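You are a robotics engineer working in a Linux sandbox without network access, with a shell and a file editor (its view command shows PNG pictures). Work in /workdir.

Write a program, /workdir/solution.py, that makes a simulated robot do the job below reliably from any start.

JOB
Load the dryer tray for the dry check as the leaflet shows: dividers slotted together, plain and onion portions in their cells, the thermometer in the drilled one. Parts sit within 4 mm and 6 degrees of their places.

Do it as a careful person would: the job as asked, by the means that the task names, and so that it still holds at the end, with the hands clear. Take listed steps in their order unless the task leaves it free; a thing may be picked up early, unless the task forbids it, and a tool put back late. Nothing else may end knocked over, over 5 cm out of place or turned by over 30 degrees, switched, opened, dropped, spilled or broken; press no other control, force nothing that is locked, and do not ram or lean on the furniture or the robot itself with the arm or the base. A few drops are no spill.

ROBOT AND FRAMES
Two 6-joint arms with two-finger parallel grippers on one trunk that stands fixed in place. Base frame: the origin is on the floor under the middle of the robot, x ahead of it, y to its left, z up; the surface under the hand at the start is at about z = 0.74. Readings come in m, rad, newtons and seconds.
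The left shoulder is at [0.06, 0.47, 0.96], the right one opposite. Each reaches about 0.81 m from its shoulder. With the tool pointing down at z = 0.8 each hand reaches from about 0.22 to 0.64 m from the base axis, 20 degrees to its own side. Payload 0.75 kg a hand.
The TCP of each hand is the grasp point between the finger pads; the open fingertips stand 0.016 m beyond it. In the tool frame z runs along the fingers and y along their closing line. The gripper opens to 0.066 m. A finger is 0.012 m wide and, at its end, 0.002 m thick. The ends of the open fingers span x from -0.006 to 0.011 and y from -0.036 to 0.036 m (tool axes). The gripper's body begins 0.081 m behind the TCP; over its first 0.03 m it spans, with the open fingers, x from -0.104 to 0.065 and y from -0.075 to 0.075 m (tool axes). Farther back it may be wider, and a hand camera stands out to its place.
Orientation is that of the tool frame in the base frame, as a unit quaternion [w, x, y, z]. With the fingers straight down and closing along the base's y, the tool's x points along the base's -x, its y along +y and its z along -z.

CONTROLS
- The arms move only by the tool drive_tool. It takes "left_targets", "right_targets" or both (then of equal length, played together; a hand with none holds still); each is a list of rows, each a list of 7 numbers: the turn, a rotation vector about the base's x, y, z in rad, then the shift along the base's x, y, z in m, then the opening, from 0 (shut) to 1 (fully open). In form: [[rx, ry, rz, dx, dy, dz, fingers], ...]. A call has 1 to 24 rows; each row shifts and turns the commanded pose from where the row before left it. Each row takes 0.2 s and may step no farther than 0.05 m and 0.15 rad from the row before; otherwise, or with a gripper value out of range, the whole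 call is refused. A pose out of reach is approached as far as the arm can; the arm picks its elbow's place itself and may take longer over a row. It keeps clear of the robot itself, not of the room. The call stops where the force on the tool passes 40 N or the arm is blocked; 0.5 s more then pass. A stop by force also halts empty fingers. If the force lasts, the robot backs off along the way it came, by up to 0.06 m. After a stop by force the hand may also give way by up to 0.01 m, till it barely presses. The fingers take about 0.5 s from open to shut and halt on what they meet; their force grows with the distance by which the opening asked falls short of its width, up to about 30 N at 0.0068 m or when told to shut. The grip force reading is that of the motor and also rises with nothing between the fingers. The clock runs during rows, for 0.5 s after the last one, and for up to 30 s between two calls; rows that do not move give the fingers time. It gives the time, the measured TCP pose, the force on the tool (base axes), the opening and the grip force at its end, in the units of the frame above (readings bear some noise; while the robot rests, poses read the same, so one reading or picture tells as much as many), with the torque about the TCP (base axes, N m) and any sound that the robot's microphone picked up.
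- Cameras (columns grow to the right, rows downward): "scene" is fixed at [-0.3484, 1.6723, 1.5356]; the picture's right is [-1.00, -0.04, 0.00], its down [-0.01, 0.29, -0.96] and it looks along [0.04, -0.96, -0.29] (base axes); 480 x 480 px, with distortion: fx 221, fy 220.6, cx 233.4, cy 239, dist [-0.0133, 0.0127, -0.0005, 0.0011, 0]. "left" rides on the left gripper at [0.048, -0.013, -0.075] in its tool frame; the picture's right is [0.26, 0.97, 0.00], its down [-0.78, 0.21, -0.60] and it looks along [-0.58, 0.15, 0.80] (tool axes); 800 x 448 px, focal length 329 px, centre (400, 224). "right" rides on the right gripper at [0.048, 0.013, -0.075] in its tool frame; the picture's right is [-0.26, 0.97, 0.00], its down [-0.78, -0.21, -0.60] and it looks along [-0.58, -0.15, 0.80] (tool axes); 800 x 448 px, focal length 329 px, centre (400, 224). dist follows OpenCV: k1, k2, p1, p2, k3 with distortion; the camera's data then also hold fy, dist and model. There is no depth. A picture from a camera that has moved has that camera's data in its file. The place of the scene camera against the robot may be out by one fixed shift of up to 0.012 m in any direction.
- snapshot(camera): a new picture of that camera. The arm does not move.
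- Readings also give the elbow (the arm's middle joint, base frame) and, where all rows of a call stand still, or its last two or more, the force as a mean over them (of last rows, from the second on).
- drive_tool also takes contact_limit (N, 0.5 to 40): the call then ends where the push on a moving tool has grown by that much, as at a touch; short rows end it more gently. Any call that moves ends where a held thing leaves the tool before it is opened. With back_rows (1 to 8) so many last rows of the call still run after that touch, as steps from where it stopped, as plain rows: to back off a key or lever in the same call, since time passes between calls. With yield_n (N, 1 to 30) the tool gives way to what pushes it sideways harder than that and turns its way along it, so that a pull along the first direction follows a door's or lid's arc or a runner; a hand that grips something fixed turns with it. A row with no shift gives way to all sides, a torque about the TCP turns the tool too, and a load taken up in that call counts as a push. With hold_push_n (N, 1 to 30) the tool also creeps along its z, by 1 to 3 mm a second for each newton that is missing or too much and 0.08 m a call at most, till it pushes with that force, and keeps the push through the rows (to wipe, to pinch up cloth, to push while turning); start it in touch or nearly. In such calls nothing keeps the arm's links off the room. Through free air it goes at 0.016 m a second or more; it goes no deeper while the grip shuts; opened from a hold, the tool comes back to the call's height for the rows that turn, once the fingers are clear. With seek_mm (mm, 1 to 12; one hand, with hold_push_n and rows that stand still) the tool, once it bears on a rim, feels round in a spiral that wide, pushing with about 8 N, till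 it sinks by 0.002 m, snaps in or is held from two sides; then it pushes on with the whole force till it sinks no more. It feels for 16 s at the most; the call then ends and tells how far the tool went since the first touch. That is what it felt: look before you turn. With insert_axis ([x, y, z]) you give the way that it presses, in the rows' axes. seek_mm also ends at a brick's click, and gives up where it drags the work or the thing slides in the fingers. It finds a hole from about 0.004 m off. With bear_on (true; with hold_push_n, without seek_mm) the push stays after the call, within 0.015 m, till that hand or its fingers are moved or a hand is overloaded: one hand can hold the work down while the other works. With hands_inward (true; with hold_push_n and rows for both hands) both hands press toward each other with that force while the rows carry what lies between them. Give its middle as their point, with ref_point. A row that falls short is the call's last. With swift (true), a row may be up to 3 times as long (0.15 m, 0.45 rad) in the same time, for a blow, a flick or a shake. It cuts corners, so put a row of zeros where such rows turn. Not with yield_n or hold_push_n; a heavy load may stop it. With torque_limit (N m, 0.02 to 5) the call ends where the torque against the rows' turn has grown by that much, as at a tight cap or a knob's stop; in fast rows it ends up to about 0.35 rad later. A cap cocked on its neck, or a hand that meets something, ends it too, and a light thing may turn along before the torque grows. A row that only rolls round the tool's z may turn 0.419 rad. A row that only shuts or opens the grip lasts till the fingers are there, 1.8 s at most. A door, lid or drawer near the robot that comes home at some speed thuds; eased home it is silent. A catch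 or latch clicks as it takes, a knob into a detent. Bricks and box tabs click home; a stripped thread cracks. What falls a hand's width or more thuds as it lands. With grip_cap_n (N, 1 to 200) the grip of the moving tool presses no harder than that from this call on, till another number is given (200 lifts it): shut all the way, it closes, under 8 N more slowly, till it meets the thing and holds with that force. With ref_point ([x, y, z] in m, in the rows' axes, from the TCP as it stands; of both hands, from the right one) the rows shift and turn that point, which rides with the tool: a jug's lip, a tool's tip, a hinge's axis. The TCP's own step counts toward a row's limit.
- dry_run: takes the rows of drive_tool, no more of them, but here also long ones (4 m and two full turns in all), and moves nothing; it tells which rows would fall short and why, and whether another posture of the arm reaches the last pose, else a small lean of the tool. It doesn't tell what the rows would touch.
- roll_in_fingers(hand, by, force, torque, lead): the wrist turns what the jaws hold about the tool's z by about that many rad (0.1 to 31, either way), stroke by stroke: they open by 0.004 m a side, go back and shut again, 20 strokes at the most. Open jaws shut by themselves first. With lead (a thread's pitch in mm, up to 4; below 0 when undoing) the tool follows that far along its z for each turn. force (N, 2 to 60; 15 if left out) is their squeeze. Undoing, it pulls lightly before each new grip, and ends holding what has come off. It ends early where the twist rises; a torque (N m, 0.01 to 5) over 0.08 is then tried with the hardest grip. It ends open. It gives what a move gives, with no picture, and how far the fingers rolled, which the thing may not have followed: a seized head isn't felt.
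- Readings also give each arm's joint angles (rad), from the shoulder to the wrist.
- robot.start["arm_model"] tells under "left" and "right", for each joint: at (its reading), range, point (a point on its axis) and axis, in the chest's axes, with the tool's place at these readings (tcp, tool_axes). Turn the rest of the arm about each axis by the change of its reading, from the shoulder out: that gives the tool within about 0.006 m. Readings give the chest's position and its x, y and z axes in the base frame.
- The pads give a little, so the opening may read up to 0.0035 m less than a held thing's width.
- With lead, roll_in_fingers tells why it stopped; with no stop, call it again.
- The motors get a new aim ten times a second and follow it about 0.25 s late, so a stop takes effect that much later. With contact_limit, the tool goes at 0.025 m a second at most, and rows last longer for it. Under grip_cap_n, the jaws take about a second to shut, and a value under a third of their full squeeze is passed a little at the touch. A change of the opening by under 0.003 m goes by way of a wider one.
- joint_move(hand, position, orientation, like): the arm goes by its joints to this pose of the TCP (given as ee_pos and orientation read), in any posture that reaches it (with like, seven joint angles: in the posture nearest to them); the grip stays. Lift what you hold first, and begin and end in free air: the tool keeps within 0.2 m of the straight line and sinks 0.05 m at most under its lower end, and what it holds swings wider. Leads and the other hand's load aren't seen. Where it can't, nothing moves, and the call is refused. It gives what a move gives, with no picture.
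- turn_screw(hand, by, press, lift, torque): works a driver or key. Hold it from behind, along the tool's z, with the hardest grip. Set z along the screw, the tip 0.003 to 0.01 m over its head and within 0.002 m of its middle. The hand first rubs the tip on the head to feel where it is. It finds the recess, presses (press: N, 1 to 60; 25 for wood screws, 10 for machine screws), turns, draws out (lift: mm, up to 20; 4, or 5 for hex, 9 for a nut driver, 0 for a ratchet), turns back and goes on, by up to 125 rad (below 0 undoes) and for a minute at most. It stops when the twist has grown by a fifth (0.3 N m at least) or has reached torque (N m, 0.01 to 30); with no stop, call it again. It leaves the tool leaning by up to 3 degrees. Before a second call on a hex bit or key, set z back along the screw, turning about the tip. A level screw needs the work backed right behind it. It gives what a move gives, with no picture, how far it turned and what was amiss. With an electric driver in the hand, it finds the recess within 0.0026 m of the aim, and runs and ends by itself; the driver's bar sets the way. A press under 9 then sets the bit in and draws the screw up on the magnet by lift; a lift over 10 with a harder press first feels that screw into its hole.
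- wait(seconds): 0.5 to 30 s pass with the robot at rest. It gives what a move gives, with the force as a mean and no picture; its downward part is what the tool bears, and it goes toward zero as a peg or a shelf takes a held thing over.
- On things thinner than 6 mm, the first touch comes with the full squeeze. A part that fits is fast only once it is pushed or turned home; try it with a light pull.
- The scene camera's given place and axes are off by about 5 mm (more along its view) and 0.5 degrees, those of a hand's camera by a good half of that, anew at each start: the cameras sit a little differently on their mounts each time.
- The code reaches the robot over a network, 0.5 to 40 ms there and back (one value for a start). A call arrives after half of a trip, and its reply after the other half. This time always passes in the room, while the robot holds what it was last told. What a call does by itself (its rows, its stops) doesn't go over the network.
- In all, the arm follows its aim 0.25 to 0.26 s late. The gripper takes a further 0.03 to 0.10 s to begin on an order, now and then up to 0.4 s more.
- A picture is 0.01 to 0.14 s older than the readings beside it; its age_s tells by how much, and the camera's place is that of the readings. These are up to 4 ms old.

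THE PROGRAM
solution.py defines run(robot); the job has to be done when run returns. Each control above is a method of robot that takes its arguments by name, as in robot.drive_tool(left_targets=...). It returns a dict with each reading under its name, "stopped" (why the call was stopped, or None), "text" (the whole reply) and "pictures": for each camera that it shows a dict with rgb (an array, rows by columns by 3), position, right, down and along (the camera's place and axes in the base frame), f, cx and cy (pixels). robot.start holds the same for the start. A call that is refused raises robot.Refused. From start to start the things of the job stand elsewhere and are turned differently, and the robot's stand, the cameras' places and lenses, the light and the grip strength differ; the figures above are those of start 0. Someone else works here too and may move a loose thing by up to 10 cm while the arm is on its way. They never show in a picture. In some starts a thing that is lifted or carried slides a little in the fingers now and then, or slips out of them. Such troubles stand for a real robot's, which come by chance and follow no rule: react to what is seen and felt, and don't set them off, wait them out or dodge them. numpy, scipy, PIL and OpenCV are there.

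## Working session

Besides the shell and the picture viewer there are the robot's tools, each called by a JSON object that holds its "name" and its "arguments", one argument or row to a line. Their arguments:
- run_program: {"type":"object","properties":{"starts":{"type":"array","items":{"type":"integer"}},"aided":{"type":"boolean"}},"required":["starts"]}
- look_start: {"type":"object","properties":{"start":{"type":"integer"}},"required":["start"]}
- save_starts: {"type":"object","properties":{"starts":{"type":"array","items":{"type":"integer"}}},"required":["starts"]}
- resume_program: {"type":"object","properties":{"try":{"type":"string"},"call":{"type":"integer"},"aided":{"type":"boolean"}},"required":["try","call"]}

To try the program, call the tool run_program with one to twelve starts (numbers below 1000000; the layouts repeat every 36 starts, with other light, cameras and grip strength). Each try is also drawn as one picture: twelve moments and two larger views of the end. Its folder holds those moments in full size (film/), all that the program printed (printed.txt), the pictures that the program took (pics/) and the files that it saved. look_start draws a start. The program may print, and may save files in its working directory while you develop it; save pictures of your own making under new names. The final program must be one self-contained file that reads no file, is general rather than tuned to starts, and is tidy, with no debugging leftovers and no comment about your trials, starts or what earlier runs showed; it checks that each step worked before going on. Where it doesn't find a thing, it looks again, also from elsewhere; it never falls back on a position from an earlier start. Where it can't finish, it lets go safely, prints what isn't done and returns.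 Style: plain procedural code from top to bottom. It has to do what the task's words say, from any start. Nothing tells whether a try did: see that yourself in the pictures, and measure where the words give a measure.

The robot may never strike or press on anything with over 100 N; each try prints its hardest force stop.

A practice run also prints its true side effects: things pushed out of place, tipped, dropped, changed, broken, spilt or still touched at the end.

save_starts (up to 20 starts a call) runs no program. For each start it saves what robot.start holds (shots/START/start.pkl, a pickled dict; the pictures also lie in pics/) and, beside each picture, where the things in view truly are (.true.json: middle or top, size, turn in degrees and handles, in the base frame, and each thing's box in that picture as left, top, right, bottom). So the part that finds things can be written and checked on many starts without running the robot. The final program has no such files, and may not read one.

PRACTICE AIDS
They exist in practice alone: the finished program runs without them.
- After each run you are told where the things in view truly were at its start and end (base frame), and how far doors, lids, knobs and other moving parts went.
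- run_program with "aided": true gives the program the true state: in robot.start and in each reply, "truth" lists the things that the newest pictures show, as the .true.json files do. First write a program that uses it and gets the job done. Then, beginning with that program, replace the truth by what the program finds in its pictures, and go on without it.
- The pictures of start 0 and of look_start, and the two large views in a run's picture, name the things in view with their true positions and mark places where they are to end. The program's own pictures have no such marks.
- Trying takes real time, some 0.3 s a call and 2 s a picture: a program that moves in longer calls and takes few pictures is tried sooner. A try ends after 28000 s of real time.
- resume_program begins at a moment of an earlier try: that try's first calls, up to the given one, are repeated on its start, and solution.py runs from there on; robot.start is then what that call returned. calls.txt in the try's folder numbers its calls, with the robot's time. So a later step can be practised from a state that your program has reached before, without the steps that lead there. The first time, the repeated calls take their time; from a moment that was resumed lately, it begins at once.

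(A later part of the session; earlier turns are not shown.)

```bash
cd /workdir && cat src/e_find.py src/ef_thermo.py
```

```text
# ------------------------------------------------------------------ finding things

COUNTS = {"long": 1, "cross": 4, "portion": 10}
CELL = 0.002
WORK_AREA = np.array([[0.2, -0.72], [0.9, 0.72]])
LYING = np.array([0.02, 0.02, 1e-4, 1e-4, 1e-4, 0.2])
ASLANT = np.array([0.02, 0.02, 0.002, 0.05, 0.05, 0.2])


def plan_view(views, maps, masks, height):
    """Maps made from the pictures, laid on a level plane and blended; rows run along y. Unseen cells are NaN."""
    xs, ys = np.meshgrid(*[np.arange(low, high, CELL) for low, high in WORK_AREA.T])
    points = np.c_[xs.ravel(), ys.ravel(), np.full(xs.size, height)]
    total, weights = np.zeros(xs.shape), np.zeros(xs.shape)
    for view, values, mask in zip(views, maps, masks):
        camera = camera_in(view)
        pixels, depths = pixels_of(view.arm, camera, points)
        pixels = np.where(depths[:, None] > 0.03, pixels, -9).reshape(*xs.shape, 2)
        ranges = np.linalg.norm(points - camera[:3, 3], axis=1).reshape(xs.shape)
        weight = (sample(mask, pixels) > 250) * (camera[2, 3] - height) ** 2 / ranges**3
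        total += weight * sample(values, pixels) / 255
        weights += weight
    return np.float32(np.where(weights > 0.15, total / np.maximum(weights, 1e-9), np.nan))


def colour_plan(views, colour, height):
    return plan_view(views, [colours_of(view)[colour] for view in views], map(clear_of_fingers, views), height)


def best_rectangle(plan, size, rim, yaws):
    """The rectangle that is fullest of the colour while its rim is emptiest: score, x, y and yaw."""
    side, best = int(np.hypot(*plan.shape)), (-1.0, 0.0, 0.0, 0.0)
    inner = np.maximum(np.round(np.array(size) / CELL / 2).astype(int) * 2 - 1, 1)
    outer = inner + 2 * round(rim / CELL)
    filled, middle = np.nan_to_num(plan, nan=0.3), np.array(plan.shape[::-1]) / 2
    for yaw in yaws:
        axes = about(2, yaw)[:2, :2]
        warp = np.c_[axes, middle - axes @ (side / 2, side / 2)]
        turned = cv2.warpAffine(filled, warp, (side, side), flags=cv2.INTER_LINEAR | cv2.WARP_INVERSE_MAP)
        core, whole = (cv2.boxFilter(turned, -1, tuple(map(int, box)), normalize=False) for box in (inner, outer))
        _, score, _, spot = cv2.minMaxLoc(core / float(inner.prod()) - (whole - core) / float(outer.prod() - inner.prod()))
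        if score > best[0]:
            best = (score, *(WORK_AREA[0] + CELL * (warp @ (*spot, 1))), yaw)
    return best


def outline_cells(pose, size):
    return np.int32((place_of(pose, CORNERS[[0, 2, 6, 4]] * size)[:, :2] - WORK_AREA[0]) / CELL + 0.5)


def area_of(plan, pose, size):
    return cv2.fillConvexPoly(np.zeros_like(plan), outline_cells(pose, size), 1)


def find_all(w, views, name, count):
    """Find up to `count` things of a kind that are not yet known."""
    shape = KINDS[name]
    plan = colour_plan(views, shape.colour, BOARD_TOP + shape.size[2] - 0.004)
    size = shape.size[:2] if name == "portion" else (shape.size[0], 0.005)
    yaws = np.radians(np.arange(0, 180, {"long": 1, "cross": 2, "portion": 5}[name]))
    found, known = [], [thing for thing in w.things if thing.kind.colour == shape.colour and thing.hand is None]
    while len(found) < count:
        for thing in known + found:
            cv2.fillConvexPoly(plan, outline_cells(thing.pose, thing.kind.size + 0.008), 0)
        score, x, y, yaw = best_rectangle(plan, size, 0.014, yaws)
        if score < 0.35:
            break
        reach = 12 if shape.colour == "blue" else 0
        poses = [flat(x, y, 0, yaw) @ shift(CELL * along) for along in range(-reach, reach + 1)]
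        pose = max(poses, key=lambda pose: np.nansum(plan * area_of(plan, pose, shape.size + 0.002)))
        found.append(new_thing(name, resting(w, name, *pose[:2, 3], yaw)))
    return found


def find_board(views):
    green = cv2.morphologyEx(np.uint8(colour_plan(views, "green", BOARD_TOP) > 0.5), cv2.MORPH_OPEN, np.ones((7, 7)))
    _, labels, stats, _ = cv2.connectedComponentsWithStats(green)
    large = np.flatnonzero(stats[:, cv2.CC_STAT_AREA] > 0.01 / CELL**2)
    cells = np.argwhere(np.isin(labels, large[large > 0]))
    if not len(cells):
        raise Trouble("the board is not in view")
    middle, (length, width), angle = cv2.minAreaRect(np.float32(cells[:, ::-1]))
    yaw = np.radians(angle + 90 * (width > length))
    return new_thing("board", flat(*(WORK_AREA[0] + CELL * np.array(middle)), BOARD_TOP - 0.004, yaw))


def find_tray(w, views):
    plan = sum(colour_plan(views, colour, BOARD_TOP + 0.015) for colour in ("grey", "brown"))
    plan *= area_of(plan, w.board.pose, w.board.kind.size)
    score, x, y, yaw = best_rectangle(plan, KINDS["tray"].size[:2], 0.02, np.radians(np.arange(60, 121, 2)))
    if score < 0.4:
        raise Trouble("the tray is not in view")
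    return new_thing("tray", flat(x, y, BOARD_TOP + 0.0105, yaw - np.pi))


def find_stand(w, views):
    plan = colour_plan(views, "dark", BOARD_TOP + 0.008)
    plan *= area_of(plan, w.board.pose, w.board.kind.size)
    for thing in w.things[1:]:
        cv2.fillConvexPoly(plan, outline_cells(thing.pose, thing.kind.size + 0.008), 0)
    score, x, y, _ = best_rectangle(plan, (0.04, 0.04), 0.01, [0.0])
    return [new_thing("stand", shift(x, y, BOARD_TOP + 0.013))] if score > 0.3 else []


def calibrate(w, views):
    """Find the board, the tray and the dividers, and calibrate both arms against them."""
    for arm in w.arms.values():
        arm.gains = white_balance([view.rgb for view in views if view.arm is arm])
    fingers = [new_thing("fingers", np.eye(4), hand) for hand in HANDS]
    fit(w, views, [], fingers, (0.005, 0.003, 0.001), calibrate=True)
    w.board = find_board(views)
    w.things = [w.board]
    fit(w, views, [(w.board, LYING)], fingers, (0.04, 0.03, 0.02, 0.01, 0.005), calibrate=True)
    w.tray = find_tray(w, views)
    w.things.append(w.tray)
    fit(w, views, [(thing, LYING) for thing in w.things], fingers, (0.015, 0.008, 0.004), calibrate=True)
    for name, count in COUNTS.items():
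        w.things += find_all(w, views, name, count)
    for doubts in ((0.006, 0.004), (0.003, 0.002), (0.001,)):
        fit(w, views, [(thing, LYING) for thing in w.things], fingers, doubts, calibrate=True)
        for thing in w.things[2:]:
            thing.pose = resting(w, thing.name, *thing.pose[:2, 3], yaw_of(thing.pose))
    w.things += find_stand(w, views)


# ------------------------------------------------------------------ finding the thermometer

DIAL_RADIUS, DIAL_HALF, STEM_RADIUS, STEM_END = 0.015, 0.0045, 0.0013, 0.0365


def clear_of_known(w, view):
    """A mask of the pixels that show neither the fingers, nor a known thing, nor the board's edge."""
    mask, camera, parts = clear_of_fingers(view), camera_in(view), np.linspace(0, 1, 9)
    rim = [block(0.9, 0.001, 0.008, y=y) for y in (-0.1875, 0.1875)] + [block(0.001, 0.375, 0.008, x=x)
                                                                        for x in (-0.45, 0.45)]
    boxes = surroundings(w) + [(w.board.pose, edge) for edge in rim]
    boxes += [(pose_in(w, view, thing), solid) for thing in w.things[1:] if thing.name != "thermometer"
              for solid in thing.kind.solids]
    for pose, (low, high) in boxes:
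        points = low - 0.002 + np.array(list(itertools.product(parts, parts, (0, 1)))) * (high - low + 0.004)
        pixels, depths = pixels_of(view.arm, camera, place_of(pose, points))
        if (depths > 0.02).sum() > 2:
            cv2.fillConvexPoly(mask, cv2.convexHull(np.int32(pixels[depths > 0.02])), 0)
    return cv2.erode(mask, np.ones((3, 3), np.uint8))


def edge_field(view, blur):
    """Each pixel's edge as a vector: its length up to one for strength, its angle twice the edge's."""
    logs = cv2.GaussianBlur(np.log(np.float32(view.rgb) + 12), (0, 0), blur)
    x, y = cv2.Sobel(logs, -1, 1, 0) / 8, cv2.Sobel(logs, -1, 0, 1) / 8
    field = np.dstack([(x * x - y * y).sum(axis=2), (2 * x * y).sum(axis=2)])
    slope = np.sqrt(np.linalg.norm(field, axis=2, keepdims=True)) + 1e-6
    return field / (slope * (slope + np.float32(0.06 / blur)))


def thermometer_outline(eye, middles, axes):
    """For many poses: points on the dial's and the stem's edges, their directions, and which are visible."""
    sight = eye - middles
    above = (sight * axes).sum(axis=1)[:, None]
    toward = unit(sight - above * axes + 1e-9)
    middles, axes, toward = middles[:, None], axes[:, None], toward[:, None]
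    across = np.cross(axes, toward)
    angles = np.linspace(0, 2 * np.pi, 14, endpoint=False)[:, None]
    out, tangent = np.cos(angles) * toward + np.sin(angles) * across, np.cos(angles) * across - np.sin(angles) * toward
    depths = np.linspace(DIAL_HALF + 0.003, STEM_END - 0.003, 8)
    aside = np.linalg.norm(sight - above * axes[:, 0], axis=1)[:, None]
    shown = (above < 0) | ((depths - DIAL_HALF) * aside > DIAL_RADIUS * (above + depths))
    parts = []
    for side in (-1, 1):
        parts += [(middles + side * DIAL_HALF * axes + DIAL_RADIUS * out, tangent,
                   (side * above > DIAL_HALF) | (np.cos(angles.T) * aside > DIAL_RADIUS)),
                  (middles - depths[:, None] * axes + side * STEM_RADIUS * across, axes.repeat(8, axis=1), shown),
                  (middles + side * DIAL_RADIUS * across + [[-0.002], [0.002]] * axes, axes.repeat(2, axis=1),
                   (aside > np.abs(above) / 2).repeat(2, axis=1))]
    return [np.concatenate(part, axis=1) for part in zip(*parts)]


def edge_match(view, field, middles, axes):
    """How well the picture's edges bear out each of many poses of the thermometer, and how much of it is in view."""
    camera = inverse(camera_in(view))
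    points, directions, visible = thermometer_outline(np.zeros(3), place_of(camera, middles), axes @ camera[:3, :3].T)
    slopes = points[..., :2] / np.maximum(points[..., 2:], 0.01)
    x, y = np.moveaxis(unit(directions[..., :2] - slopes * directions[..., 2:] + 1e-9), -1, 0)
    edges = sample(field, view.arm.centre + view.arm.focal * slopes)
    match = edges[..., 0] * (y * y - x * x) - edges[..., 1] * 2 * x * y
    return (visible * match).mean(axis=1), (visible * edges.any(axis=2)).mean(axis=1)


def match_thermometer(views, masks, middles, axes, restrain):
    """Breed the best of many guesses at the dial's middle and axis; `restrain` mends them and gives their costs.

    Returns the best one's score, the share of its edges in view that match, and its pose.
    """
    chance = np.random.default_rng(0)
    for blur, spreads in ((1.8, (0.002, 0.0015)), (1.3, (0.0012, 0.0009, 0.0006)), (0.9, (0.0004, 0.0002, 0.0001))):
        fields = [edge_field(view, blur) * (mask[..., None] > 0) for view, mask in zip(views, masks)]
        for spread in spreads:
            costs = restrain(middles, axes)
            scores, shown = np.mean([edge_match(*pair, middles, axes) for pair in zip(views, fields)], axis=0)
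            best = np.argsort(costs - scores)[:10 + int(40000 * spread)]
            parents = chance.choice(best, 800)
            middles = np.r_[middles[best], middles[parents] + chance.normal(0, spread, (800, 3))]
            axes = np.r_[axes[best], unit(axes[parents] + chance.normal(0, 50 * spread, (800, 3)))]
    pose = flat(*middles[0], np.arctan2(axes[0, 1], axes[0, 0])) @ about(1, np.arccos(np.clip(axes[0, 2], -1, 1)))
    return scores[best[0]], scores[best[0]] / (shown[best[0]] + 0.05), pose


def match_again(w, views, thing, doubt):
    """Update the thermometer near where it is thought to be; the doubt is along its holder's axes."""
    holder = np.eye(4) if thing.hand is None else tool_pose(w.arms[thing.hand])
    expected, chance = holder @ thing.pose, np.random.default_rng(0)
    middle, axis, inward = expected[:3, 3], expected[:3, 2], holder[:3, :3]

    def restrain(middles, axes):
        steps = np.clip(np.c_[(middles - middle) @ inward, np.cross(axis, axes) @ inward] / doubt, -3, 3)
        middles[:] = middle + (steps * doubt)[:, :3] @ inward.T
        axes[:] = unit(axis + np.cross((steps * doubt)[:, 3:] @ inward.T, axis))
        return 0.004 * (steps**2).sum(axis=1)

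    guesses = chance.normal(0, 1.3 * doubt, (5000, 6))
    _, thing.seen, pose = match_thermometer(views, [clear_of_fingers(view) for view in views], middle + guesses[:, :3] @ inward.T,
                                            unit(axis + np.cross(guesses[:, 3:] @ inward.T, axis)), restrain)
    step = np.r_[pose[:3, 3] - middle, np.cross(axis, pose[:3, 2])]
    thing.pose, thing.ends_seen = inverse(holder) @ nudged(expected, step), 1.0
    w.measured = [SimpleNamespace(view=view, thermometer=True) for view in views]  # dev


def match_lying(w, views, masks, spot, reach):
    """Match a thermometer that lies near a spot: flat on its face, on its side, or propped on an edge."""
    def rest(middles, axes, least, most):
        """Keep the tilts between two bounds, and the dials' lowest points near the surface under them."""
        tilts = np.clip(np.arccos(axes[:, 2]), *np.radians([least, most]))
        axes[:] = np.c_[np.sin(tilts)[:, None] * unit(axes[:, :2]), np.cos(tilts)]
        beyond = (np.abs(place_of(inverse(w.board.pose), middles)[:, :2]) - w.board.kind.size[:2] / 2).max(axis=1)
        height = DIAL_RADIUS * np.sin(tilts) + DIAL_HALF * abs(np.cos(tilts))
        middles[:, 2] = np.clip(middles[:, 2], np.where(beyond < -DIAL_RADIUS, BOARD_TOP, TABLE_TOP) + height - 0.001,
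                                np.where(beyond < DIAL_RADIUS, BOARD_TOP, TABLE_TOP) + height + 0.001)
        return 0

    chance, results = np.random.default_rng(0), []
    for least, most, count, favour in ((179.9, 180, 1500, 1.1), (45, 110, 9000, 1.0), (110, 175, 4000, 0.9)):
        tilts, yaws = np.radians(chance.uniform(least, most, count)), chance.uniform(0, 2 * np.pi, count)
        middles = np.c_[spot[:2] + chance.uniform(-reach, reach, (count, 2)), chance.uniform(0, 0.025, count) + TABLE_TOP]
        axes = np.c_[np.sin(tilts) * np.cos(yaws), np.sin(tilts) * np.sin(yaws), np.cos(tilts)]
        score, share, pose = match_thermometer(views, masks, middles, axes, lambda m, a: rest(m, a, least, most))
        results.append((favour * score, share, pose))
    w.results = results  # dev
    return max(results, key=lambda result: result[0])


def odd_spots(w, views, count):
    """The spots on the table with the most edges that nothing known explains."""
    strengths = [255 * ramp(np.linalg.norm(edge_field(view, 1.2), axis=2), 0.15, 0.45) for view in views]
    plan = np.nan_to_num(plan_view(views, strengths, [clear_of_known(w, view) for view in views], BOARD_TOP + 0.004))
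    plan *= area_of(plan, shift(0.1) @ w.board.pose, np.array([1.17, 0.59, 0]))
    plan = cv2.GaussianBlur(plan, (0, 0), 0.009 / CELL)
    spots = []
    for _ in range(count):
        cell = cv2.minMaxLoc(plan)[3]
        cv2.circle(plan, cell, int(0.04 / CELL), 0, -1)
        spots.append(np.r_[WORK_AREA[0] + CELL * np.array(cell), BOARD_TOP + 0.008])
    return spots


def best_views(views, point, count):
    return sorted(views, key=lambda view: -sight_quality(view, point))[:count]


def sight_quality(view, point):
    """How well a picture shows a point: more for near and steep, zero if it is out of sight."""
    camera = camera_in(view)
    pixels, depths = pixels_of(view.arm, camera, point + 0.012 * CORNERS * (2, 2, 0))
    sight = camera[:3, 3] - point
    shown = (sample(clear_of_fingers(view), pixels) > 250) & (depths > 0.03)
    return shown.mean() ** 2 * sight[2] / np.linalg.norm(sight) ** 3
```

```bash
cd /workdir && cat src/f_plan.py src/g_look.py
```

```text
# ------------------------------------------------------------------ choosing grips and viewpoints

FINGERTIP, PINCH = 0.016, 0.010
HOVER, CLOSE, ENTRY = 0.062, 0.04, 0.022
CARRY_HEIGHT, MEETING_HEIGHT = 0.82, 0.92
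OPENINGS = {"portion": FULL_OPENING, "cross": 0.02, "long": 0.02, "tray": 0.02, "stem": 0.018, "dial": 0.046}
TWO_HANDED = ("long", "tray")
BODY_POINTS = np.array(list(itertools.product(np.linspace(-0.104, 0.065, 9), np.linspace(-0.075, 0.075, 7),
                                              (-0.081, -0.111))))


def finger_points(width):
    return np.array([(x * (0.007 + 0.2 * depth) + 0.001, side * (width / 2 + out * (0.002 + 0.41 * depth)),
                      FINGERTIP - depth) for depth in (0, 0.005, 0.01, 0.016, 0.024, 0.035, 0.05)
                     for x in (-1, -0.33, 0.33, 1) for side in (-1, 1) for out in (0, 1)])


def hand_points(width):
    return np.vstack([finger_points(width), BODY_POINTS, BODY_POINTS * (0.7, 0.9, 2)])


def hand_boxes(tool, width):
    """A gripper's fingers, body and wrist, as boxes with their poses."""
    return [(tool, block(0.05, width + 0.05, 0.07, x=0.005, z=-0.046)),
            (tool, block(0.169, 0.15, 0.03, x=-0.0195, z=-0.096)), (tool, block(0.14, 0.13, 0.15, x=0.01, z=-0.186))]


def boxes_of(things):
    return [(thing.pose, solid) for thing in things if thing.hand is None for solid in thing.kind.solids]


def room_boxes(w, left_out=None):
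    """The table, what stands behind the board, and the things, as boxes with their poses."""
    return ([(np.eye(4), block(4, 4, 0.2, z=TABLE_TOP - 0.1))] + surroundings(w)
            + boxes_of(thing for thing in w.things if thing is not left_out))


def obstacles(boxes):
    """Boxes as their inverse poses and half sizes."""
    return (np.array([inverse(pose @ shift(*corners.mean(axis=0))) for pose, corners in boxes]),
            np.array([(corners[1] - corners[0]) / 2 for _, corners in boxes]))


def clearance(around, points):
    """The least distance from the points to the obstacles; below zero they are inside."""
    poses, halves = around
    beyond = np.abs(points @ poses[:, :3, :3].transpose(0, 2, 1) + poses[:, None, :3, 3]) - halves[:, None]
    return (np.linalg.norm(np.maximum(beyond, 0), axis=2) + np.minimum(beyond.max(axis=2), 0)).min()


def crowding(around, tool, width):
    """A cost for the gripper's coming too near to anything at this pose."""
    return (max(0, 0.004 - clearance(around, place_of(tool, finger_points(width)))) * 1500
            + max(0, 0.012 - clearance(around, place_of(tool, BODY_POINTS))) * 2000)


def drawn_back(tools, height):
    """Tool poses drawn back from a grip till they are this much higher, with the grip well in the camera's view."""
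    tools, aside = tools.copy(), 0.014
    depths = (height - aside * tools[..., 2:3, 0]) / tools[..., 2:3, 2]
    tools[..., :3, 3] += aside * tools[..., :3, 0] + depths * tools[..., :3, 2]
    return tools


def lifted(pose, height=CARRY_HEIGHT):
    return shift(z=height - pose[2, 3]) @ pose


def pinches(spots):
    """Grips across a thing's y at spots (x, y, lowest point of the fingers, cost) and at any lean:
    the tool's poses in the thing's frame, and their costs."""
    tools, costs = [], []
    for (x, y, z, cost), flip, lean in itertools.product(spots, (0, np.pi), np.radians(np.arange(-35, 51, 5))):
        height = z + (FINGERTIP - PINCH) * np.cos(lean) + 0.007 * abs(np.sin(lean))
        tools.append(flat(x, y, height, flip) @ about(1, np.pi - lean) @ shift(z=-PINCH))
        costs.append(cost)
    return np.array(tools), np.array(costs)


def round_grips(spots, angles):
    """Grips across the thermometer's axis at spots (z, depth in the fingers, cost), from all sides and at these angles
    (degrees, cost) to that axis: the tool's poses in its frame, and their costs."""
    choices = list(itertools.product(spots, angles, np.radians(np.arange(0, 360, 15))))
    return (np.array([flat(0, 0, z, spin) @ about(1, np.radians(angle)) @ shift(z=depth - FINGERTIP)
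                      for (z, depth, _), (angle, _), spin in choices]),
            np.array([spot[2] + angle[1] for spot, angle, _ in choices]))


def both_ways(offsets):
    return sorted({sign * offset for offset in offsets for sign in (-1, 1)})


GRIPS = {
    "portion": pinches([(x, 0, z, 5000 * x**2 + 200 * (z + 0.006)) for x in both_ways((0, 0.008, 0.016, 0.026, 0.035))
                        for z in (-0.006, -0.001)]),
    "cross": pinches([(x, 0, -0.004, 1200 * x**2) for x in both_ways((0.017, 0.023, 0.03, 0.04, 0.05, 0.06))]),
    "long": pinches([(x, 0, -0.004, 10 * abs(abs(x) - 0.19)) for x in both_ways((0.11, 0.19, 0.215))]),
    "tray": pinches([(x, -0.098, 0.001, 10 * abs(abs(x) - 0.2)) for x in both_ways((0.1, 0.2, 0.22))]),
    "stem": round_grips([(-0.027, 0.007, 0), (-0.022, 0.004, 1), (-0.018, 0.003, 2)],
                        [(angle, (angle / 80) ** 4) for angle in range(-100, 101, 10)]),
    "dial": round_grips([(0, 0.008, 0), (0, 0.003, 1)], [(angle, 0) for angle in range(0, 360, 10)]),
}


def plan_grip(part, start, goal, arm, around, limit, best_lean=0.1):
    """The cheapest grip with which an arm takes a thing by this part from the start to the goal: its cost and pose."""
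    tools, costs = GRIPS[part]
    for pose in (start, goal):
        heights = (pose @ tools)[:, 2, :3]
        leans = np.arctan2(-heights[:, 0], -heights[:, 2])
        costs = np.where(np.abs(leans - 0.13) < 0.92, costs + 2 * (leans - best_lean) ** 2 + 10 * heights[:, 1] ** 2, np.inf)
    tools, costs = tools[costs < limit], costs[costs < limit]
    way = [nudged(start, share * step_between(start, goal)) for share in np.linspace(0, 1, 7)]
    way = [start, *(way if part == "tray" else map(lifted, way)), goal]
    q = joints_for(arm, np.array([drawn_back(start @ tools, HOVER), *(pose @ tools for pose in way),
                                  drawn_back(goal @ tools, HOVER)]))
    margins = np.minimum(q - JOINT_LOW, JOINT_HIGH - q).min(axis=(0, 2))
    usable = (margins > 0) & (np.abs(np.diff(q, axis=0)).max(axis=(0, 2)) < 1.2)
    if part in TWO_HANDED:
        usable &= (tools[:, :3, 3] @ start[1, :3]) * arm.side > 0
    costs, best = np.where(usable, costs + 20 * np.maximum(0.12 - margins, 0), np.inf), None
    for i in np.argsort(costs)[:150]:
        if costs[i] >= limit:
            break
        cost = costs[i] + sum(crowding(around, pose @ tools[i], OPENINGS[part]) for pose in (start, goal))
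        if part == "stem":
            cost += 2 * crowding(obstacles([(np.eye(4), KINDS["thermometer"].solids[0])]), tools[i], OPENINGS[part])
        if cost < limit:
            limit, best = cost, (cost, tools[i])
    return best


def plan_move(w, thing, start, goal, limit=25.0):
    """The cheapest way to move a thing: the part to hold it by, the grips by hand, its end pose and the cost.

    Dividers and portions may end either way round.
    """
    around, best = obstacles(room_boxes(w, thing)), None
    if thing.name == "thermometer":
        options = itertools.product(("stem", "dial"), [goal], [[hand] for hand in HANDS])
    elif thing.name in TWO_HANDED:
        options = [(thing.name, goal @ about(2, np.pi * (goal[:3, 0] @ start[:3, 0] < 0)), HANDS)]
    else:
        options = itertools.product([thing.name], (goal, goal @ about(2, np.pi)), [[hand] for hand in HANDS])
    for part, end, hands in options:
        grips = [plan_grip(part, start, end, w.arms[hand], around, limit) for hand in hands]
        if all(grips):
            limit = max(cost for cost, _ in grips)
            best = SimpleNamespace(thing=thing, part=part, grips={hand: tool for hand, (_, tool) in zip(hands, grips)},
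                                   end=end, cost=limit)
    return best


def plan_entry(w, thing, goal):
    """The right hand's best grip on the dial for standing the thermometer at the goal. It leans, to see the stem."""
    best = plan_grip("dial", goal, goal, w.arms["right"], obstacles(room_boxes(w, thing)), 25, 0.52)
    return best and SimpleNamespace(thing=thing, part="dial", grips={"right": best[1]}, end=goal, cost=best[0])


def plan_meeting(w, stem_grip, dial_grip):
    """Poses in which the left hand holds out the thermometer by its stem and the right one takes its dial."""
    spins = np.array([about(2, spin) for spin in np.radians(np.arange(0, 360, 15))])
    options = []
    for heading, tilt in itertools.product(np.radians(np.arange(-150, -29, 15)), np.radians(np.arange(45, 136, 15))):
        pose = flat(w.tray.pose[0, 3] - 0.18, 0, MEETING_HEIGHT, heading) @ about(1, tilt)
        ranked = []
        for arm, grip in zip(w.arms.values(), (stem_grip, dial_grip)):
            tools = pose @ spins @ grip
            margins = np.minimum(joint_margin(arm, tools), joint_margin(arm, tools @ shift(z=-HOVER)))
            costs = 20 * np.maximum(0.25 - margins, 0) + 0.3 * (joints_for(arm, tools)[:, 3:] - (0, 1.3, 0)) ** 2 @ (1, 1, 1)
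            ranked.append([(costs[i] + tools[i, 2, 2], tools[i]) for i in np.argsort(costs)[:4] if margins[i] > 0.03])
        options += [(a + b, left, right) for (a, left), (b, right) in itertools.product(*ranked)]
    for _, left, right in sorted(options, key=lambda option: option[0]):
        if min(clearance(obstacles(hand_boxes(a, 0.046)), place_of(b, hand_points(0.046)[len(finger_points(0)):]))
               for a, b in ((left, right), (right, left))) > 0.04:
            return left, right
    raise Trouble("the hands cannot meet")


def viewpoint(w, arm, target, heading, tilt, distance, others=()):
    """A free pose from which an arm's camera sees the target past the fingertips, as nearly as can be along
    this heading, tilt from the vertical and distance. Other boxes may be in the way. Returns its cost, too."""
    sight = arm.mount[:3, :3] @ unit(np.array([0, -0.38, 1]))
    changes = np.array(list(itertools.product(np.radians(np.arange(-180, 180, 15)),
                                              np.radians(np.arange(-50, 21, 10)), (0, 0.04, 0.08, 0.14))))
    tools = np.array([flat(*target, heading + swing) @ about(1, np.pi + 0.26 - tilt - lean)
                      @ shift(*-(arm.mount[:3, 3] + (distance + farther) * sight)) for swing, lean, farther in changes])
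    costs = np.where(joint_margin(arm, tools) > 0.03, np.abs(changes) @ (1, 1.3, 8), np.inf)
    around = obstacles(room_boxes(w) + list(others))
    for i in np.argsort(costs)[:np.isfinite(costs).sum()]:
        if clearance(around, place_of(tools[i], hand_points(FULL_OPENING))) > 0.025:
            return costs[i], tools[i]
    return np.inf, None


# ------------------------------------------------------------------ keeping track of things

SURVEY = [(0.30, 0.33, 0.98, 0, -5), (0.36, 0.54, 0.98, 0, -5), (0.55, 0.54, 0.96, 0, 0), (0.54, 0.33, 0.96, 0, 0),
          (0.52, 0.40, 0.93, -100, -10), (0.45, 0.24, 0.87, -85, 20), (0.37, 0.15, 0.85, -15, 25),
          (0.47, 0.16, 0.92, 0, -10), (0.40, 0.14, 0.88, 85, -15), (0.42, 0.30, 0.94, 50, 10)]
SLID = np.array([0.003, 0.003, 1e-4, 1e-4, 1e-4, 0.008])
KNOWN = np.array([0.0003, 0.0003, 1e-4, 1e-4, 1e-4, 0.001])
RELEASED = np.array([0.001, 0.001, 1e-4, 1e-4, 1e-4, 0.02])
STILL = np.array([0.003, 0.003, 1e-4, 1e-4, 1e-4, 0.04])
PLACED = np.array([0.005, 0.005, 0.003, 0.05, 0.05, 0.06])
FALLEN = np.array([0.02, 0.02, 0.012, 0.25, 0.25, 0.2])
HELD = np.array([0.004, 0.0006, 0.003, 0.012, 0.06, 0.012])


def parking(arm):
    return flat(0.3, 0.52 * arm.side, 0.95, 0) @ about(1, np.pi)


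def go_to(w, goals):
    """Take empty, open hands to these poses, and park a hand that is not needed."""
    goals = dict(goals)
    for hand, arm in w.arms.items():
        arm.fingers = 1.0
        if hand not in goals and np.linalg.norm(miss_of(w, {hand: parking(arm)})) > 0.05:
            goals[hand] = parking(arm)
    if goals:
        travel(w, goals)


def survey(w, again):
    """Pictures of the whole table from both hands; each time again from somewhat other places."""
    views, chance = [], np.random.default_rng(again)
    for spot in SURVEY:
        x, y, z, yaw, lean = spot + min(again, 1) * chance.uniform((-0.04, 0, 0, -20, -6), (0, 0.04, 0.03, 20, 6))
        travel(w, {hand: flat(x, y * arm.side, z, np.radians(yaw) * arm.side) @ about(1, np.pi - np.radians(lean))
                   for hand, arm in w.arms.items()}, 0.04 * (not views))
        views += [look(w, hand, SURVEYING) for hand in HANDS]
    return views


def look_around(w, target, tilt=0.5, distance=0.22):
    """Three pictures of a spot from different sides, by the hand on its side."""
    arm = w.arms["left" if target[1] > 0 else "right"]
    views, outward = [], np.arctan2(*(target - arm.base[:3, 3])[1::-1])
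    for swing in (-1.1, 0, 1.1):
        _, tool = viewpoint(w, arm, target, outward + swing, tilt, distance)
        if tool is not None:
            go_to(w, {arm.name: tool})
            views.append(look(w, arm.name))
    return views


def sort_portion(thing, views):
    """Tell onion from plain by its yellower brown and its pale flakes, and the drilled one by its dark middle."""
    middle = place_of(thing.pose, (0, 0, 0.011))
    top = np.stack(np.meshgrid(np.arange(-36, 37), np.arange(-20, 21), [11]), axis=-1).reshape(-1, 3) / 1000
    for view in best_views(views, middle, 1):
        pixels = pixels_of(view.arm, camera_in(view), place_of(thing.pose, top))[0].reshape(41, 73, 2)
        free = sample(clear_of_fingers(view), pixels) > 250
        red, green, blue = np.moveaxis((sample(view.rgb, pixels) + 4) * view.arm.gains, 2, 0)
        if free.mean() > 0.5 and free[15:26, 31:42].all() and sight_quality(view, middle) > thing.sighting:
            flakes = np.percentile(np.log(green / cv2.medianBlur(np.uint8(np.clip(green, 1, 255)), 13))[free], 97)
            yellow = np.median(np.log(green**2 / red / blue)[free])
            hole = cv2.blur(green, (5, 5))[17:24, 33:40].min() / np.median(green[8:33, 24:49])
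            thing.sort = "drilled" if hole < 0.5 else "onion" if flakes + 2 * yellow > 0.34 else "plain"
            thing.sighting = sight_quality(view, middle)
            thing.features = flakes + 2 * yellow, hole  # dev


def refit(w, views, thing, doubt, doubts=(0.008, 0.005, 0.003, 0.0015, 0.001)):
    """Update a thing from the pictures; the tray and its contents count as one piece.

    That piece is trusted to stay under a portion. Dividers shove it about, the cross ones the long one on its own.
    """
    contents = [other for other in w.things if other.in_tray and other is not thing and other.name in COUNTS]
    if thing.name == "thermometer":
        match_again(w, views, thing, doubt)
    elif thing is w.tray:
        fit(w, views, [(thing, doubt)], contents, doubts)
    elif not over_tray(w, *where(w, thing)[:2, 3]):
        fit(w, views, [(thing, doubt)], doubts=doubts)
    else:
        fit(w, views, [(thing, doubt), (w.tray, KNOWN if thing.name == "portion" else SLID)], contents, doubts,
            unseen=w.tray if thing.name == "cross" and contents else None)
        matched = [(other.seen - 0.25) * other.shown for other in contents or [w.tray]]
        if sum(matched) < -10:
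            w.subject = w.tray
            raise Trouble("the tray is not where it was")


def locate(w, views, thing):
    """Update a thing that lies flat or, if that matches the pictures clearly better, aslant on others."""
    thing.in_tray = False
    expected = thing.pose
    refit(w, views, thing, PLACED if len(views) < 3 else FALLEN, (0.012, 0.008, 0.005, 0.003, 0.0015, 0.001))
    aslant, matched = thing.pose, thing.seen
    note(w, "aslant", thing, step_between(expected, thing.pose), matched)
    thing.pose = resting(w, thing.name, *expected[:2, 3], yaw_of(expected))
    refit(w, views, thing, LYING)
    note(w, "level", thing, step_between(expected, thing.pose), thing.seen)
    rise = place_of(aslant, CORNERS * thing.kind.size)[:, 2].max() - thing.pose[2, 3] - thing.kind.size[2] / 2
    if matched > thing.seen + 0.1 and rise > 0.003:
        thing.pose, thing.seen = aslant, matched
    thing.in_tray = over_tray(w, *thing.pose[:2, 3])


def find_thermometer(w, views):
    """Look closely at the likeliest spots in these pictures till one shows the thermometer."""
    for spot in odd_spots(w, views, 4):
        close = look_around(w, spot, 0.6, 0.17)
        if len(close) > 1:
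            score, share, pose = match_lying(w, close, [clear_of_known(w, view) for view in close], spot, 0.018)
            note(w, "spot", close, spot, pose)
            if score > 0.22:
                w.things.append(new_thing("thermometer", pose))
                return


def missing(w):
    counts = {name: count - sum(thing.name == name for thing in w.things) for name, count in COUNTS.items()}
    return {name: count for name, count in counts.items() if count > 0}


def forget(w, thing):
    w.things = [other for other in w.things if other is not thing]


def borne_out(thing):
    return thing.seen > 0.45 and thing.ends_seen > 0.45


def take_stock(w, views):
    """Update all that the pictures show well: forget what they belie, and find what is missing."""
    known = [thing for thing in w.things if thing.name in COUNTS]
    well_shown = [max(sight_quality(view, thing.pose[:3, 3]) for view in views) > 4 for thing in known]
    fit(w, views, [(w.tray, SLID)] + [(thing, STILL) for thing, well in zip(known, well_shown) if well],
        [thing for thing, well in zip(known, well_shown) if not well], (0.006, 0.004, 0.0025, 0.0015, 0.001))
    for thing in [thing for thing, well in zip(known, well_shown) if well and thing.shown > 60 and not borne_out(thing)]:
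        confirm(w, views, thing)
    for name, count in missing(w).items():
        for thing in find_all(w, views, name, count + 4):
            if name in missing(w):
                w.things.append(thing)
                confirm(w, views, thing)
    for thing in w.things:
        if thing.name == "portion":
            sort_portion(thing, views)


def confirm(w, views, thing):
    """Find a thing near where it is thought to be, or forget it."""
    locate(w, views, thing)
    note(w, "found", thing)
    thing.inspected = False
    if not borne_out(thing) or thing.shown < 90:
        forget(w, thing)


def find_again(w, lost=None):
    """Look for what is missing: first round where a lost thing was, then all over the table."""
    if lost:
        views = look_around(w, np.r_[lost.pose[:2, 3], BOARD_TOP], distance=0.26)
        confirm(w, views, lost)
        take_stock(w, views)
    for _ in range(2):
        if missing(w):
            w.surveys += 1
            take_stock(w, survey(w, w.surveys))
    if missing(w):
        raise Trouble("cannot find every " + " and ".join(missing(w)))
```

```bash
cd /workdir && cat src/h_handle.py src/k_job.py
```

```text
# ------------------------------------------------------------------ picking and placing

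ROUGHLY, AFLOAT = 0.006, 0.0025
WIDTHS = {"portion": (0.05, 0.0615), "cross": (0.0008, 0.006), "long": (0.0008, 0.006), "tray": (0.002, 0.012),
          "stem": (0.0006, 0.005), "dial": (0.026, 0.032)}
ENTRIES = {"long": ENTRY, "cross": 0.013, "portion": ENTRY, "thermometer": 0.025}
TRIES = ((0, 0), (0, 0.0022), (0, -0.0022), (0.002, 0), (-0.002, 0))


def holds(w, plan):
    low, high = WIDTHS[plan.part]
    return all(low <= w.arms[hand].width <= high for hand in plan.grips)


def check_grip(w, plan):
    if not holds(w, plan):
        raise Trouble(f"the {plan.thing.name} is not in the fingers")


def squared(grip, planned):
    """A tool's pose in a thing's frame, once the fingers have centred the thing and turned it square."""
    closing = planned[:3, 1]
    return nudged(grip, np.r_[closing * (closing @ (planned - grip)[:3, 3]), np.cross(grip[:3, 1], closing)])


def tools_for(plan, pose):
    """The poses of the hands that put the thing at this pose."""
    return {hand: pose @ grip for hand, grip in plan.grips.items()}


def take_hold(w, plan):
    """Look at the thing from close by, then close the fingers on it."""
    thing, hands = plan.thing, list(plan.grips)
    go_to(w, {hand: drawn_back(tool, HOVER) for hand, tool in tools_for(plan, thing.pose).items()})
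    line(w, {hand: drawn_back(tool, CLOSE) for hand, tool in tools_for(plan, thing.pose).items()}, 0.012, rest=2)
    views, expected, sort = [look(w, hand) for hand in hands], thing.pose, thing.sort
    refit(w, views, thing, KNOWN if thing.in_tray and thing.inspected else SLID if len(hands) > 1 else STILL)
    note(w, "before", thing, step_between(expected, thing.pose))
    if thing.seen < (0.15 if thing.name == "thermometer" else 0.35) or thing.ends_seen < 0.3:
        raise Trouble(f"the {thing.name} is not where it was")
    if thing.name == "portion":
        sort_portion(thing, views)
        if thing.sort != sort:
            raise Trouble(f"the portion is {thing.sort}, not {sort}")
    for hand in hands:
        w.arms[hand].fingers = OPENINGS[plan.part] / FULL_OPENING
    goals = tools_for(plan, thing.pose)
    settle(w, raised(goals, ENTRY), 0.0012)
    line(w, goals, 0.008, touching=True)
    note(w, "down", thing, miss_of(w, goals))
    if np.linalg.norm(miss_of(w, goals)) > 0.006:
        raise Trouble(f"the fingers are held up on their way to the {thing.name}")
    set_fingers(w, hands, 0)
    note(w, "shut", thing, miss_of(w, goals))
    thing.handled, thing.inspected, thing.tolerance = thing.handled + 1, False, ROUGHLY
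    check_grip(w, plan)
    plan.grips = {hand: squared(inverse(thing.pose) @ tool_pose(w.arms[hand]), grip) for hand, grip in plan.grips.items()}


def let_go(w, plan):
    """Open the fingers and draw them back. Returns pictures of the thing from there."""
    thing, hands = plan.thing, list(plan.grips)
    thing.pose, thing.hand = where(w, thing), None
    set_fingers(w, hands, OPENINGS[plan.part])
    tools = {hand: tool_pose(w.arms[hand]) for hand in hands}
    line(w, raised(tools, ENTRY + 0.004), 0.013, rest=0)
    for hand in hands:
        w.arms[hand].fingers = 1.0
    line(w, {hand: drawn_back(tool, HOVER) for hand, tool in tools.items()}, 0.02, rest=3)
    return [look(w, hand) for hand in hands]


def watchers_for(w, hand, target):
    """Bring the other hand's camera to where it sees the target from its own side. Returns that hand, if any."""
    other = w.arms[HANDS[hand == "left"]]
    _, tool = viewpoint(w, other, target, -other.side * np.pi / 2, 1.0, 0.22,
                        hand_boxes(tool_pose(w.arms[hand]), w.arms[hand].width))
    if tool is None:
        return []
    travel(w, {other.name: tool})
    return [other.name]


def see_held(w, plan, watchers):
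    """Find how the thing sits in the fingers; it may have slid or swung in them."""
    check_grip(w, plan)
    thing, held = plan.thing, plan.thing.pose
    views = [look(w, hand) for hand in plan.grips] + [look(w, hand, WATCHING) for hand in watchers]
    if thing.name in TWO_HANDED:
        refit(w, views, thing, KNOWN)
        note(w, "held", thing, step_between(held, thing.pose))
        return
    for along, swing in itertools.product((0, -0.012, 0.012), (0, -0.2, 0.2)):
        thing.pose = shift(along, 0, PINCH) @ about(1, swing) @ shift(z=-PINCH) @ held
        refit(w, views, thing, HELD)
        note(w, "held", thing, step_between(held, thing.pose))
        if thing.seen > (0.2 if thing.name == "thermometer" else 0.55) and thing.ends_seen > 0.5:
            plan.grips = {thing.hand: inverse(thing.pose)}
            return
    thing.pose = held
    raise Trouble(f"the {thing.name} sits badly in the fingers")


def set_down(w, plan, base, place):
    """Lower the held thing to a place in the base thing's frame, or just beside, till it sits.
    Returns any hand that watches."""
    thing, watchers = plan.thing, []
    line(w, tools_for(plan, lifted(base.pose @ place)), 0.025, rest=0)
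    line(w, tools_for(plan, shift(z=0.03) @ base.pose @ place), 0.012, rest=2)
    if thing.name == "cross" and base is not w.board:
        watchers = watchers_for(w, thing.hand, where(w, thing)[:3, 3])
    for aside in TRIES:
        see_held(w, plan, watchers)
        goals = tools_for(plan, shift(*aside) @ base.pose @ place)
        if thing.name == "cross":
            line(w, raised(goals, ENTRY), 0.008)
        settle(w, raised(goals, ENTRIES[thing.name]))
        note(w, "entry", thing, miss_of(w, raised(goals, ENTRIES[thing.name])))
        line(w, goals, 0.006, touching=True)
        miss = miss_of(w, goals)
        note(w, "lower", thing, miss)
        if miss[2] > -0.005:
            goals = tools_for(plan, base.pose @ place)
            if np.abs(miss_of(w, goals)[:2]).max() > 0.0012:
                settle(w, raised(goals, AFLOAT - min(miss[2], 0)), 0.0011)
                note(w, "lower again", thing, miss_of(w, goals))
            return watchers
        line(w, raised(goals, 0.032), 0.012, rest=2)
    raise Trouble(f"the {thing.name} does not go down into its place")


def back_off(w, hand):
    """Open a hand in the air and draw it back along its fingers."""
    set_fingers(w, [hand], w.arms[hand].width + 0.016)
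    line(w, {hand: tool_pose(w.arms[hand]) @ shift(z=-0.03)}, 0.012, rest=0)
    w.arms[hand].fingers = 1.0
    line(w, {hand: tool_pose(w.arms[hand]) @ shift(0.014, 0, -0.04)}, 0.02, rest=3)


def hand_over(w, plan, onward):
    """Pass the thermometer from the left hand, which holds its stem, to the right hand, which takes its dial."""
    thing, left, right = plan.thing, w.arms["left"], w.arms["right"]
    offer, take = plan_meeting(w, plan.grips["left"], onward.grips["right"])
    grip = plan.grips["left"] @ inverse(offer) @ take
    line(w, {"left": lifted(tool_pose(left), MEETING_HEIGHT)}, 0.025, rest=0)
    travel(w, {"left": offer}, arch=0)
    travel(w, {"right": where(w, thing) @ grip @ shift(0.014, 0, -HOVER)}, arch=0.02)
    try:
        see_held(w, plan, ["right"])
        goal = where(w, thing) @ grip
        right.fingers = OPENINGS["dial"] / FULL_OPENING
        line(w, {"right": goal @ shift(z=-0.025)}, 0.012)
        settle(w, {"right": goal}, 0.0013, axes=3)
        note(w, "meet", thing, miss_of(w, {"right": goal}))
        set_fingers(w, ["right"], 0)
        note(w, "shut", thing, miss_of(w, {"right": goal}))
        check_grip(w, onward)
    except Trouble:
        back_off(w, "right")
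        travel(w, {"right": parking(right)}, arch=0)
        raise
    taken = onward.grips["right"] @ inverse(grip) @ squared(inverse(where(w, thing)) @ tool_pose(right), grip)
    thing.pose, thing.hand = inverse(taken), "right"
    plan.part, plan.grips, plan.end = "dial", {"right": taken}, onward.end
    back_off(w, "left")
    try:
        see_held(w, plan, ["left"])
    finally:
        travel(w, {"left": parking(left)}, arch=0)
    travel(w, {"right": lifted(plan.end @ taken, MEETING_HEIGHT)}, arch=0)


def put_back(w, plan, origin):
    """Return a held thing to where it lay. A thermometer that has changed hands is laid on the board instead."""
    if plan.part == "dial" and origin[2, 2] < 0 < plan.end[2, 2]:
        heading = yaw_of(plan.end @ plan.grips["right"])
        origin = flat(w.tray.pose[0, 3] - 0.17, -0.1, BOARD_TOP + 0.022, 0) @ about(1, 0.95) @ about(2, np.pi - heading) @ lifted(plan.end, 0) @ shift(*-plan.end[:2, 3])
    line(w, tools_for(plan, lifted(where(w, plan.thing), max(where(w, plan.thing)[2, 3], CARRY_HEIGHT))), 0.016)
    if plan.thing.name == "thermometer":
        travel(w, tools_for(plan, lifted(origin, MEETING_HEIGHT)), arch=0)
    for pose in (lifted(origin), origin):
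        line(w, tools_for(plan, pose), 0.016, touching=True)


def carry(w, plan, base, onward=None):
    """Pick a thing up and set it down at the end of the plan, or of an onward plan for the other hand.
    That end rides with the base thing."""
    thing, hand = plan.thing, next(iter(plan.grips))
    place = inverse(base.pose) @ (onward or plan).end
    take_hold(w, plan)
    origin = thing.pose
    thing.pose, thing.hand, thing.in_tray = inverse(plan.grips[hand]), hand, False
    try:
        line(w, tools_for(plan, lifted(origin)), 0.016, rest=0)
        check_grip(w, plan)
        if onward:
            hand_over(w, plan, onward)
        watchers = set_down(w, plan, base, place)
    except Trouble:
        if holds(w, plan):
            put_back(w, plan, origin)
        raise
    views = let_go(w, plan) + [look(w, hand, WATCHING) for hand in watchers]
    if thing.name == "thermometer":
        refit(w, views, thing, PLACED)
    elif thing.name == "portion":
        thing.pose = resting(w, thing.name, *thing.pose[:2, 3], yaw_of(thing.pose))
        refit(w, views, thing, RELEASED, (0.004, 0.002, 0.001))
    if thing.name in ("long", "cross") or thing.name == "portion" and not borne_out(thing):
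        locate(w, views, thing)
    thing.in_tray = over_tray(w, *thing.pose[:2, 3])
    note(w, "placed", thing, step_between(base.pose @ place, thing.pose))
    if thing.seen < (0.2 if thing.name == "thermometer" else 0.4):
        raise Trouble(f"the {thing.name} is not where it was put")


def slide(w, plan):
    """Shift the tray on the board, or a thing by a little in the tray, by as much as the plan says."""
    thing, change = plan.thing, inverse(plan.thing.pose) @ plan.end
    take_hold(w, plan)
    end = thing.pose @ change
    goals = raised(tools_for(plan, end), AFLOAT * (thing is not w.tray))
    settle(w, goals, touching=thing is w.tray)
    note(w, "slid", thing, miss_of(w, goals))
    move_to(w, thing, shift(*-miss_of(w, goals)[:2]) @ end)
    refit(w, let_go(w, plan), thing, LYING if thing is w.tray else KNOWN, (0.012, 0.008, 0.004, 0.002, 0.001))
    note(w, "slid to", thing, step_between(end, thing.pose))
    if thing.seen < 0.3:
        raise Trouble(f"the {thing.name} is not where it was put")


def withdraw(w):
    """Let go of everything and raise the hands."""
    for thing in w.things:
        thing.pose, thing.hand = where(w, thing), None
    for hand, arm in w.arms.items():
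        tool = tool_pose(arm)
        if arm.fingers < 1 or tool[2, 3] < CARRY_HEIGHT:
            set_fingers(w, [hand], arm.width + 0.016)
            line(w, {hand: shift(z=max(CARRY_HEIGHT + 0.01 - tool[2, 3], 0.02)) @ tool}, 0.016)
            set_fingers(w, [hand], FULL_OPENING)


# ------------------------------------------------------------------ loading the tray

def cells(*spots):
    """Places for portions in the tray's frame, whose x runs to the robot's right and whose y away from it."""
    return [shift(column * PITCH, row * 0.0468, 0.0035) for column, row in spots]


STEPS = {"long": [shift(z=0.0005)],
         "cross": [flat(x, 0, 0.0005, np.pi / 2) for x in NOTCHES[[2, 1, 3, 0]]],
         "plain": cells((-1, 1), (-1, -1), (-2, 1), (-2, -1)),
         "onion": cells((0, 1), (0, -1), (1, 1), (1, -1), (2, 1)),
         "drilled": cells((2, -1))}
AIMED, ALLOWED = {"long": 0.0016, "cross": 0.0026, "portion": 0.0026}, 0.0037
NEAREST_TRAY, EASY = 0.44, 3.0


def lies_at(thing, pose, tolerance=None):
    """Whether a thing lies at a pose, either way round."""
    local, tolerance = inverse(pose) @ thing.pose, tolerance or thing.tolerance
    angle = np.arccos(min(abs(local[0, 0]), 1))
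    return (np.linalg.norm(local[:3, 3]) < tolerance and local[2, 2] > 0.995
            and angle < tolerance / (0.15 if thing.name == "long" else 0.045))


def next_step(w):
    """The leaflet's first step that is not done: its sort of thing, its open places, and the things for them."""
    for sort, places in STEPS.items():
        goals = [w.tray.pose @ place for place in places]
        things = [thing for thing in w.things if thing.sort == sort]
        goals_left = [goal for goal in goals if not any(lies_at(thing, goal) for thing in things)]
        if goals_left:
            return sort, goals_left, [thing for thing in things
                                      if not any(lies_at(thing, goal) for goal in goals)]
    return None


def free_way(w, direction):
    """How far the tray can slide toward the robot (-1) or away from it (1), and the thing that stops it."""
    stops, half = [(np.inf, None)], w.tray.kind.size / 2
    for thing in w.things[2:]:
        along, across, _ = place_of(inverse(w.tray.pose) @ thing.pose, CORNERS * thing.kind.size).T
        if not thing.in_tray and max(along.min(), -along.max()) < half[0] + 0.006 and across.mean() * direction > 0:
            stops.append(((across * direction).min() - half[1] - 0.02, thing))
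    return min(stops, key=lambda stop: stop[0])


def slide_tray(w, goal):
    w.subject = w.tray
    plan = plan_move(w, w.tray, w.tray.pose, goal)
    if plan is None:
        raise Trouble("the tray's rim is out of reach")
    slide(w, plan)


def free_spots(w, thing):
    """Level spots beside the tray's way where a thing can be put, the nearest first."""
    if thing.name == "long":
        return [w.tray.pose @ shift(0, y, 0.0005) for y in (-0.04, -0.06)]
    around = obstacles(surroundings(w) + boxes_of(other for other in w.things[1:] if other is not thing))
    body = np.array(list(itertools.product(np.linspace(-0.5, 0.5, 9), (-0.5, 0, 0.5), [0]))) * thing.kind.size
    spots = []
    for x, y, yaw in itertools.product(np.arange(-0.15, 0.16, 0.025), both_ways(np.arange(0.32, 0.55, 0.025)),
                                       np.radians([0, 45, 90, 135])):
        pose = resting(w, thing.name, *(w.board.pose[:2, 3] + (x, y)), yaw)
        points = place_of(pose, body)
        if (pose[2, 2] > 0.9999 and np.abs(points[:, 1] - w.tray.pose[1, 3]).min() > 0.275
                and clearance(around, points) > 0.015):
            spots.append(pose)
    return sorted(spots, key=lambda pose: np.linalg.norm(pose[:3, 3] - thing.pose[:3, 3]))


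def move_on(w, thing, spots, goal=None):
    """Carry a thing to the first of these spots that it can be taken to, and on from there to any goal."""
    for limit, spot in itertools.product((EASY, 25), spots[:60]):
        plan = plan_move(w, thing, thing.pose, spot, limit)
        if plan and (goal is None or plan_move(w, thing, spot, goal)):
            w.subject = thing
            carry(w, plan, w.tray if over_tray(w, *spot[:2, 3]) else w.board)
            return True
    return False


def put_aside(w, thing):
    if not move_on(w, thing, free_spots(w, thing)):
        raise Trouble(f"the {thing.name} is in the way")


def load(w, plan):
    """Take a thing to its place in the tray. A cross divider goes by the notch that the long one has there."""
    thing = w.subject = plan.thing
    long = next(other for other in w.things if other.name == "long")
    if thing.in_tray and abs(thing.pose[2, 3] - plan.end[2, 3]) < 0.002 and lies_at(thing, plan.end, 0.015):
        start = inverse(w.tray.pose) @ thing.pose
        slide(w, plan)
        for other in w.things:
            if thing is long and other.name == "cross" and other.in_tray:
                other.pose, other.inspected = long.pose @ inverse(w.tray.pose @ start) @ other.pose, False
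                other.tolerance = ROUGHLY
    elif thing.name == "cross":
        level = w.tray.pose @ about(2, np.pi * (long.pose[:3, 0] @ w.tray.pose[:3, 0] < 0)) @ STEPS["long"][0]
        plan.end = long.pose @ inverse(level) @ plan.end
        carry(w, plan, long)
    else:
        carry(w, plan, w.tray)


def inspect(w):
    """Measure all that lies in the tray. What was set down since the last time has to lie close to its place."""
    w.subject = None
    views = survey(w, 0)
    take_stock(w, views)
    for thing in w.things:
        if thing.name in COUNTS:
            thing.tolerance = ALLOWED if thing.inspected else min(AIMED[thing.name] + 0.0003 * thing.handled, ALLOWED)
        thing.inspected = True
    note(w, "inspect", views)
    find_again(w)


def advance(w, sort, goals, things):
    """Bring one thing to its place or, failing that, do something that makes it possible."""
    if not things:
        raise Trouble(f"no {sort} one is left")
    strays = [thing for thing in things if thing.in_tray]
    goal = goals[0]
    if strays:
        things = strays[:1]
        goal = next((goal for goal in goals if lies_at(things[0], goal, 0.03)), goal)
    plans = [plan_move(w, thing, thing.pose, goal) for thing in things]
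    plan = min(filter(None, plans), key=lambda plan: plan.cost - 10 * plan.thing.pose[0, 3], default=None)
    gap, blocker = free_way(w, -1)
    wanted = w.tray.pose[0, 3] - NEAREST_TRAY
    note(w, "plan", sort, plan, gap, wanted)
    if (plan is None or plan.cost > EASY) and min(gap, wanted) > 0.02:
        slide_tray(w, shift(-min(gap, wanted)) @ w.tray.pose)
    elif plan:
        load(w, plan)
    elif wanted > 0.02:
        put_aside(w, blocker)
    elif not any(move_on(w, thing, goals[1:] + free_spots(w, thing), goal) for thing in things):
        raise Trouble(f"no {sort} one can be brought to its place")


def recover(w):
    """After a trouble: let go, and find the thing again that was being handled."""
    withdraw(w)
    thing, w.subject = w.subject, None
    if thing is w.tray:
        w.surveys += 1
        views = survey(w, w.surveys)
        move_to(w, w.tray, find_tray(w, views).pose)
        refit(w, views, w.tray, LYING, (0.015, 0.008, 0.004, 0.002, 0.001))
    else:
        find_again(w, thing)
```

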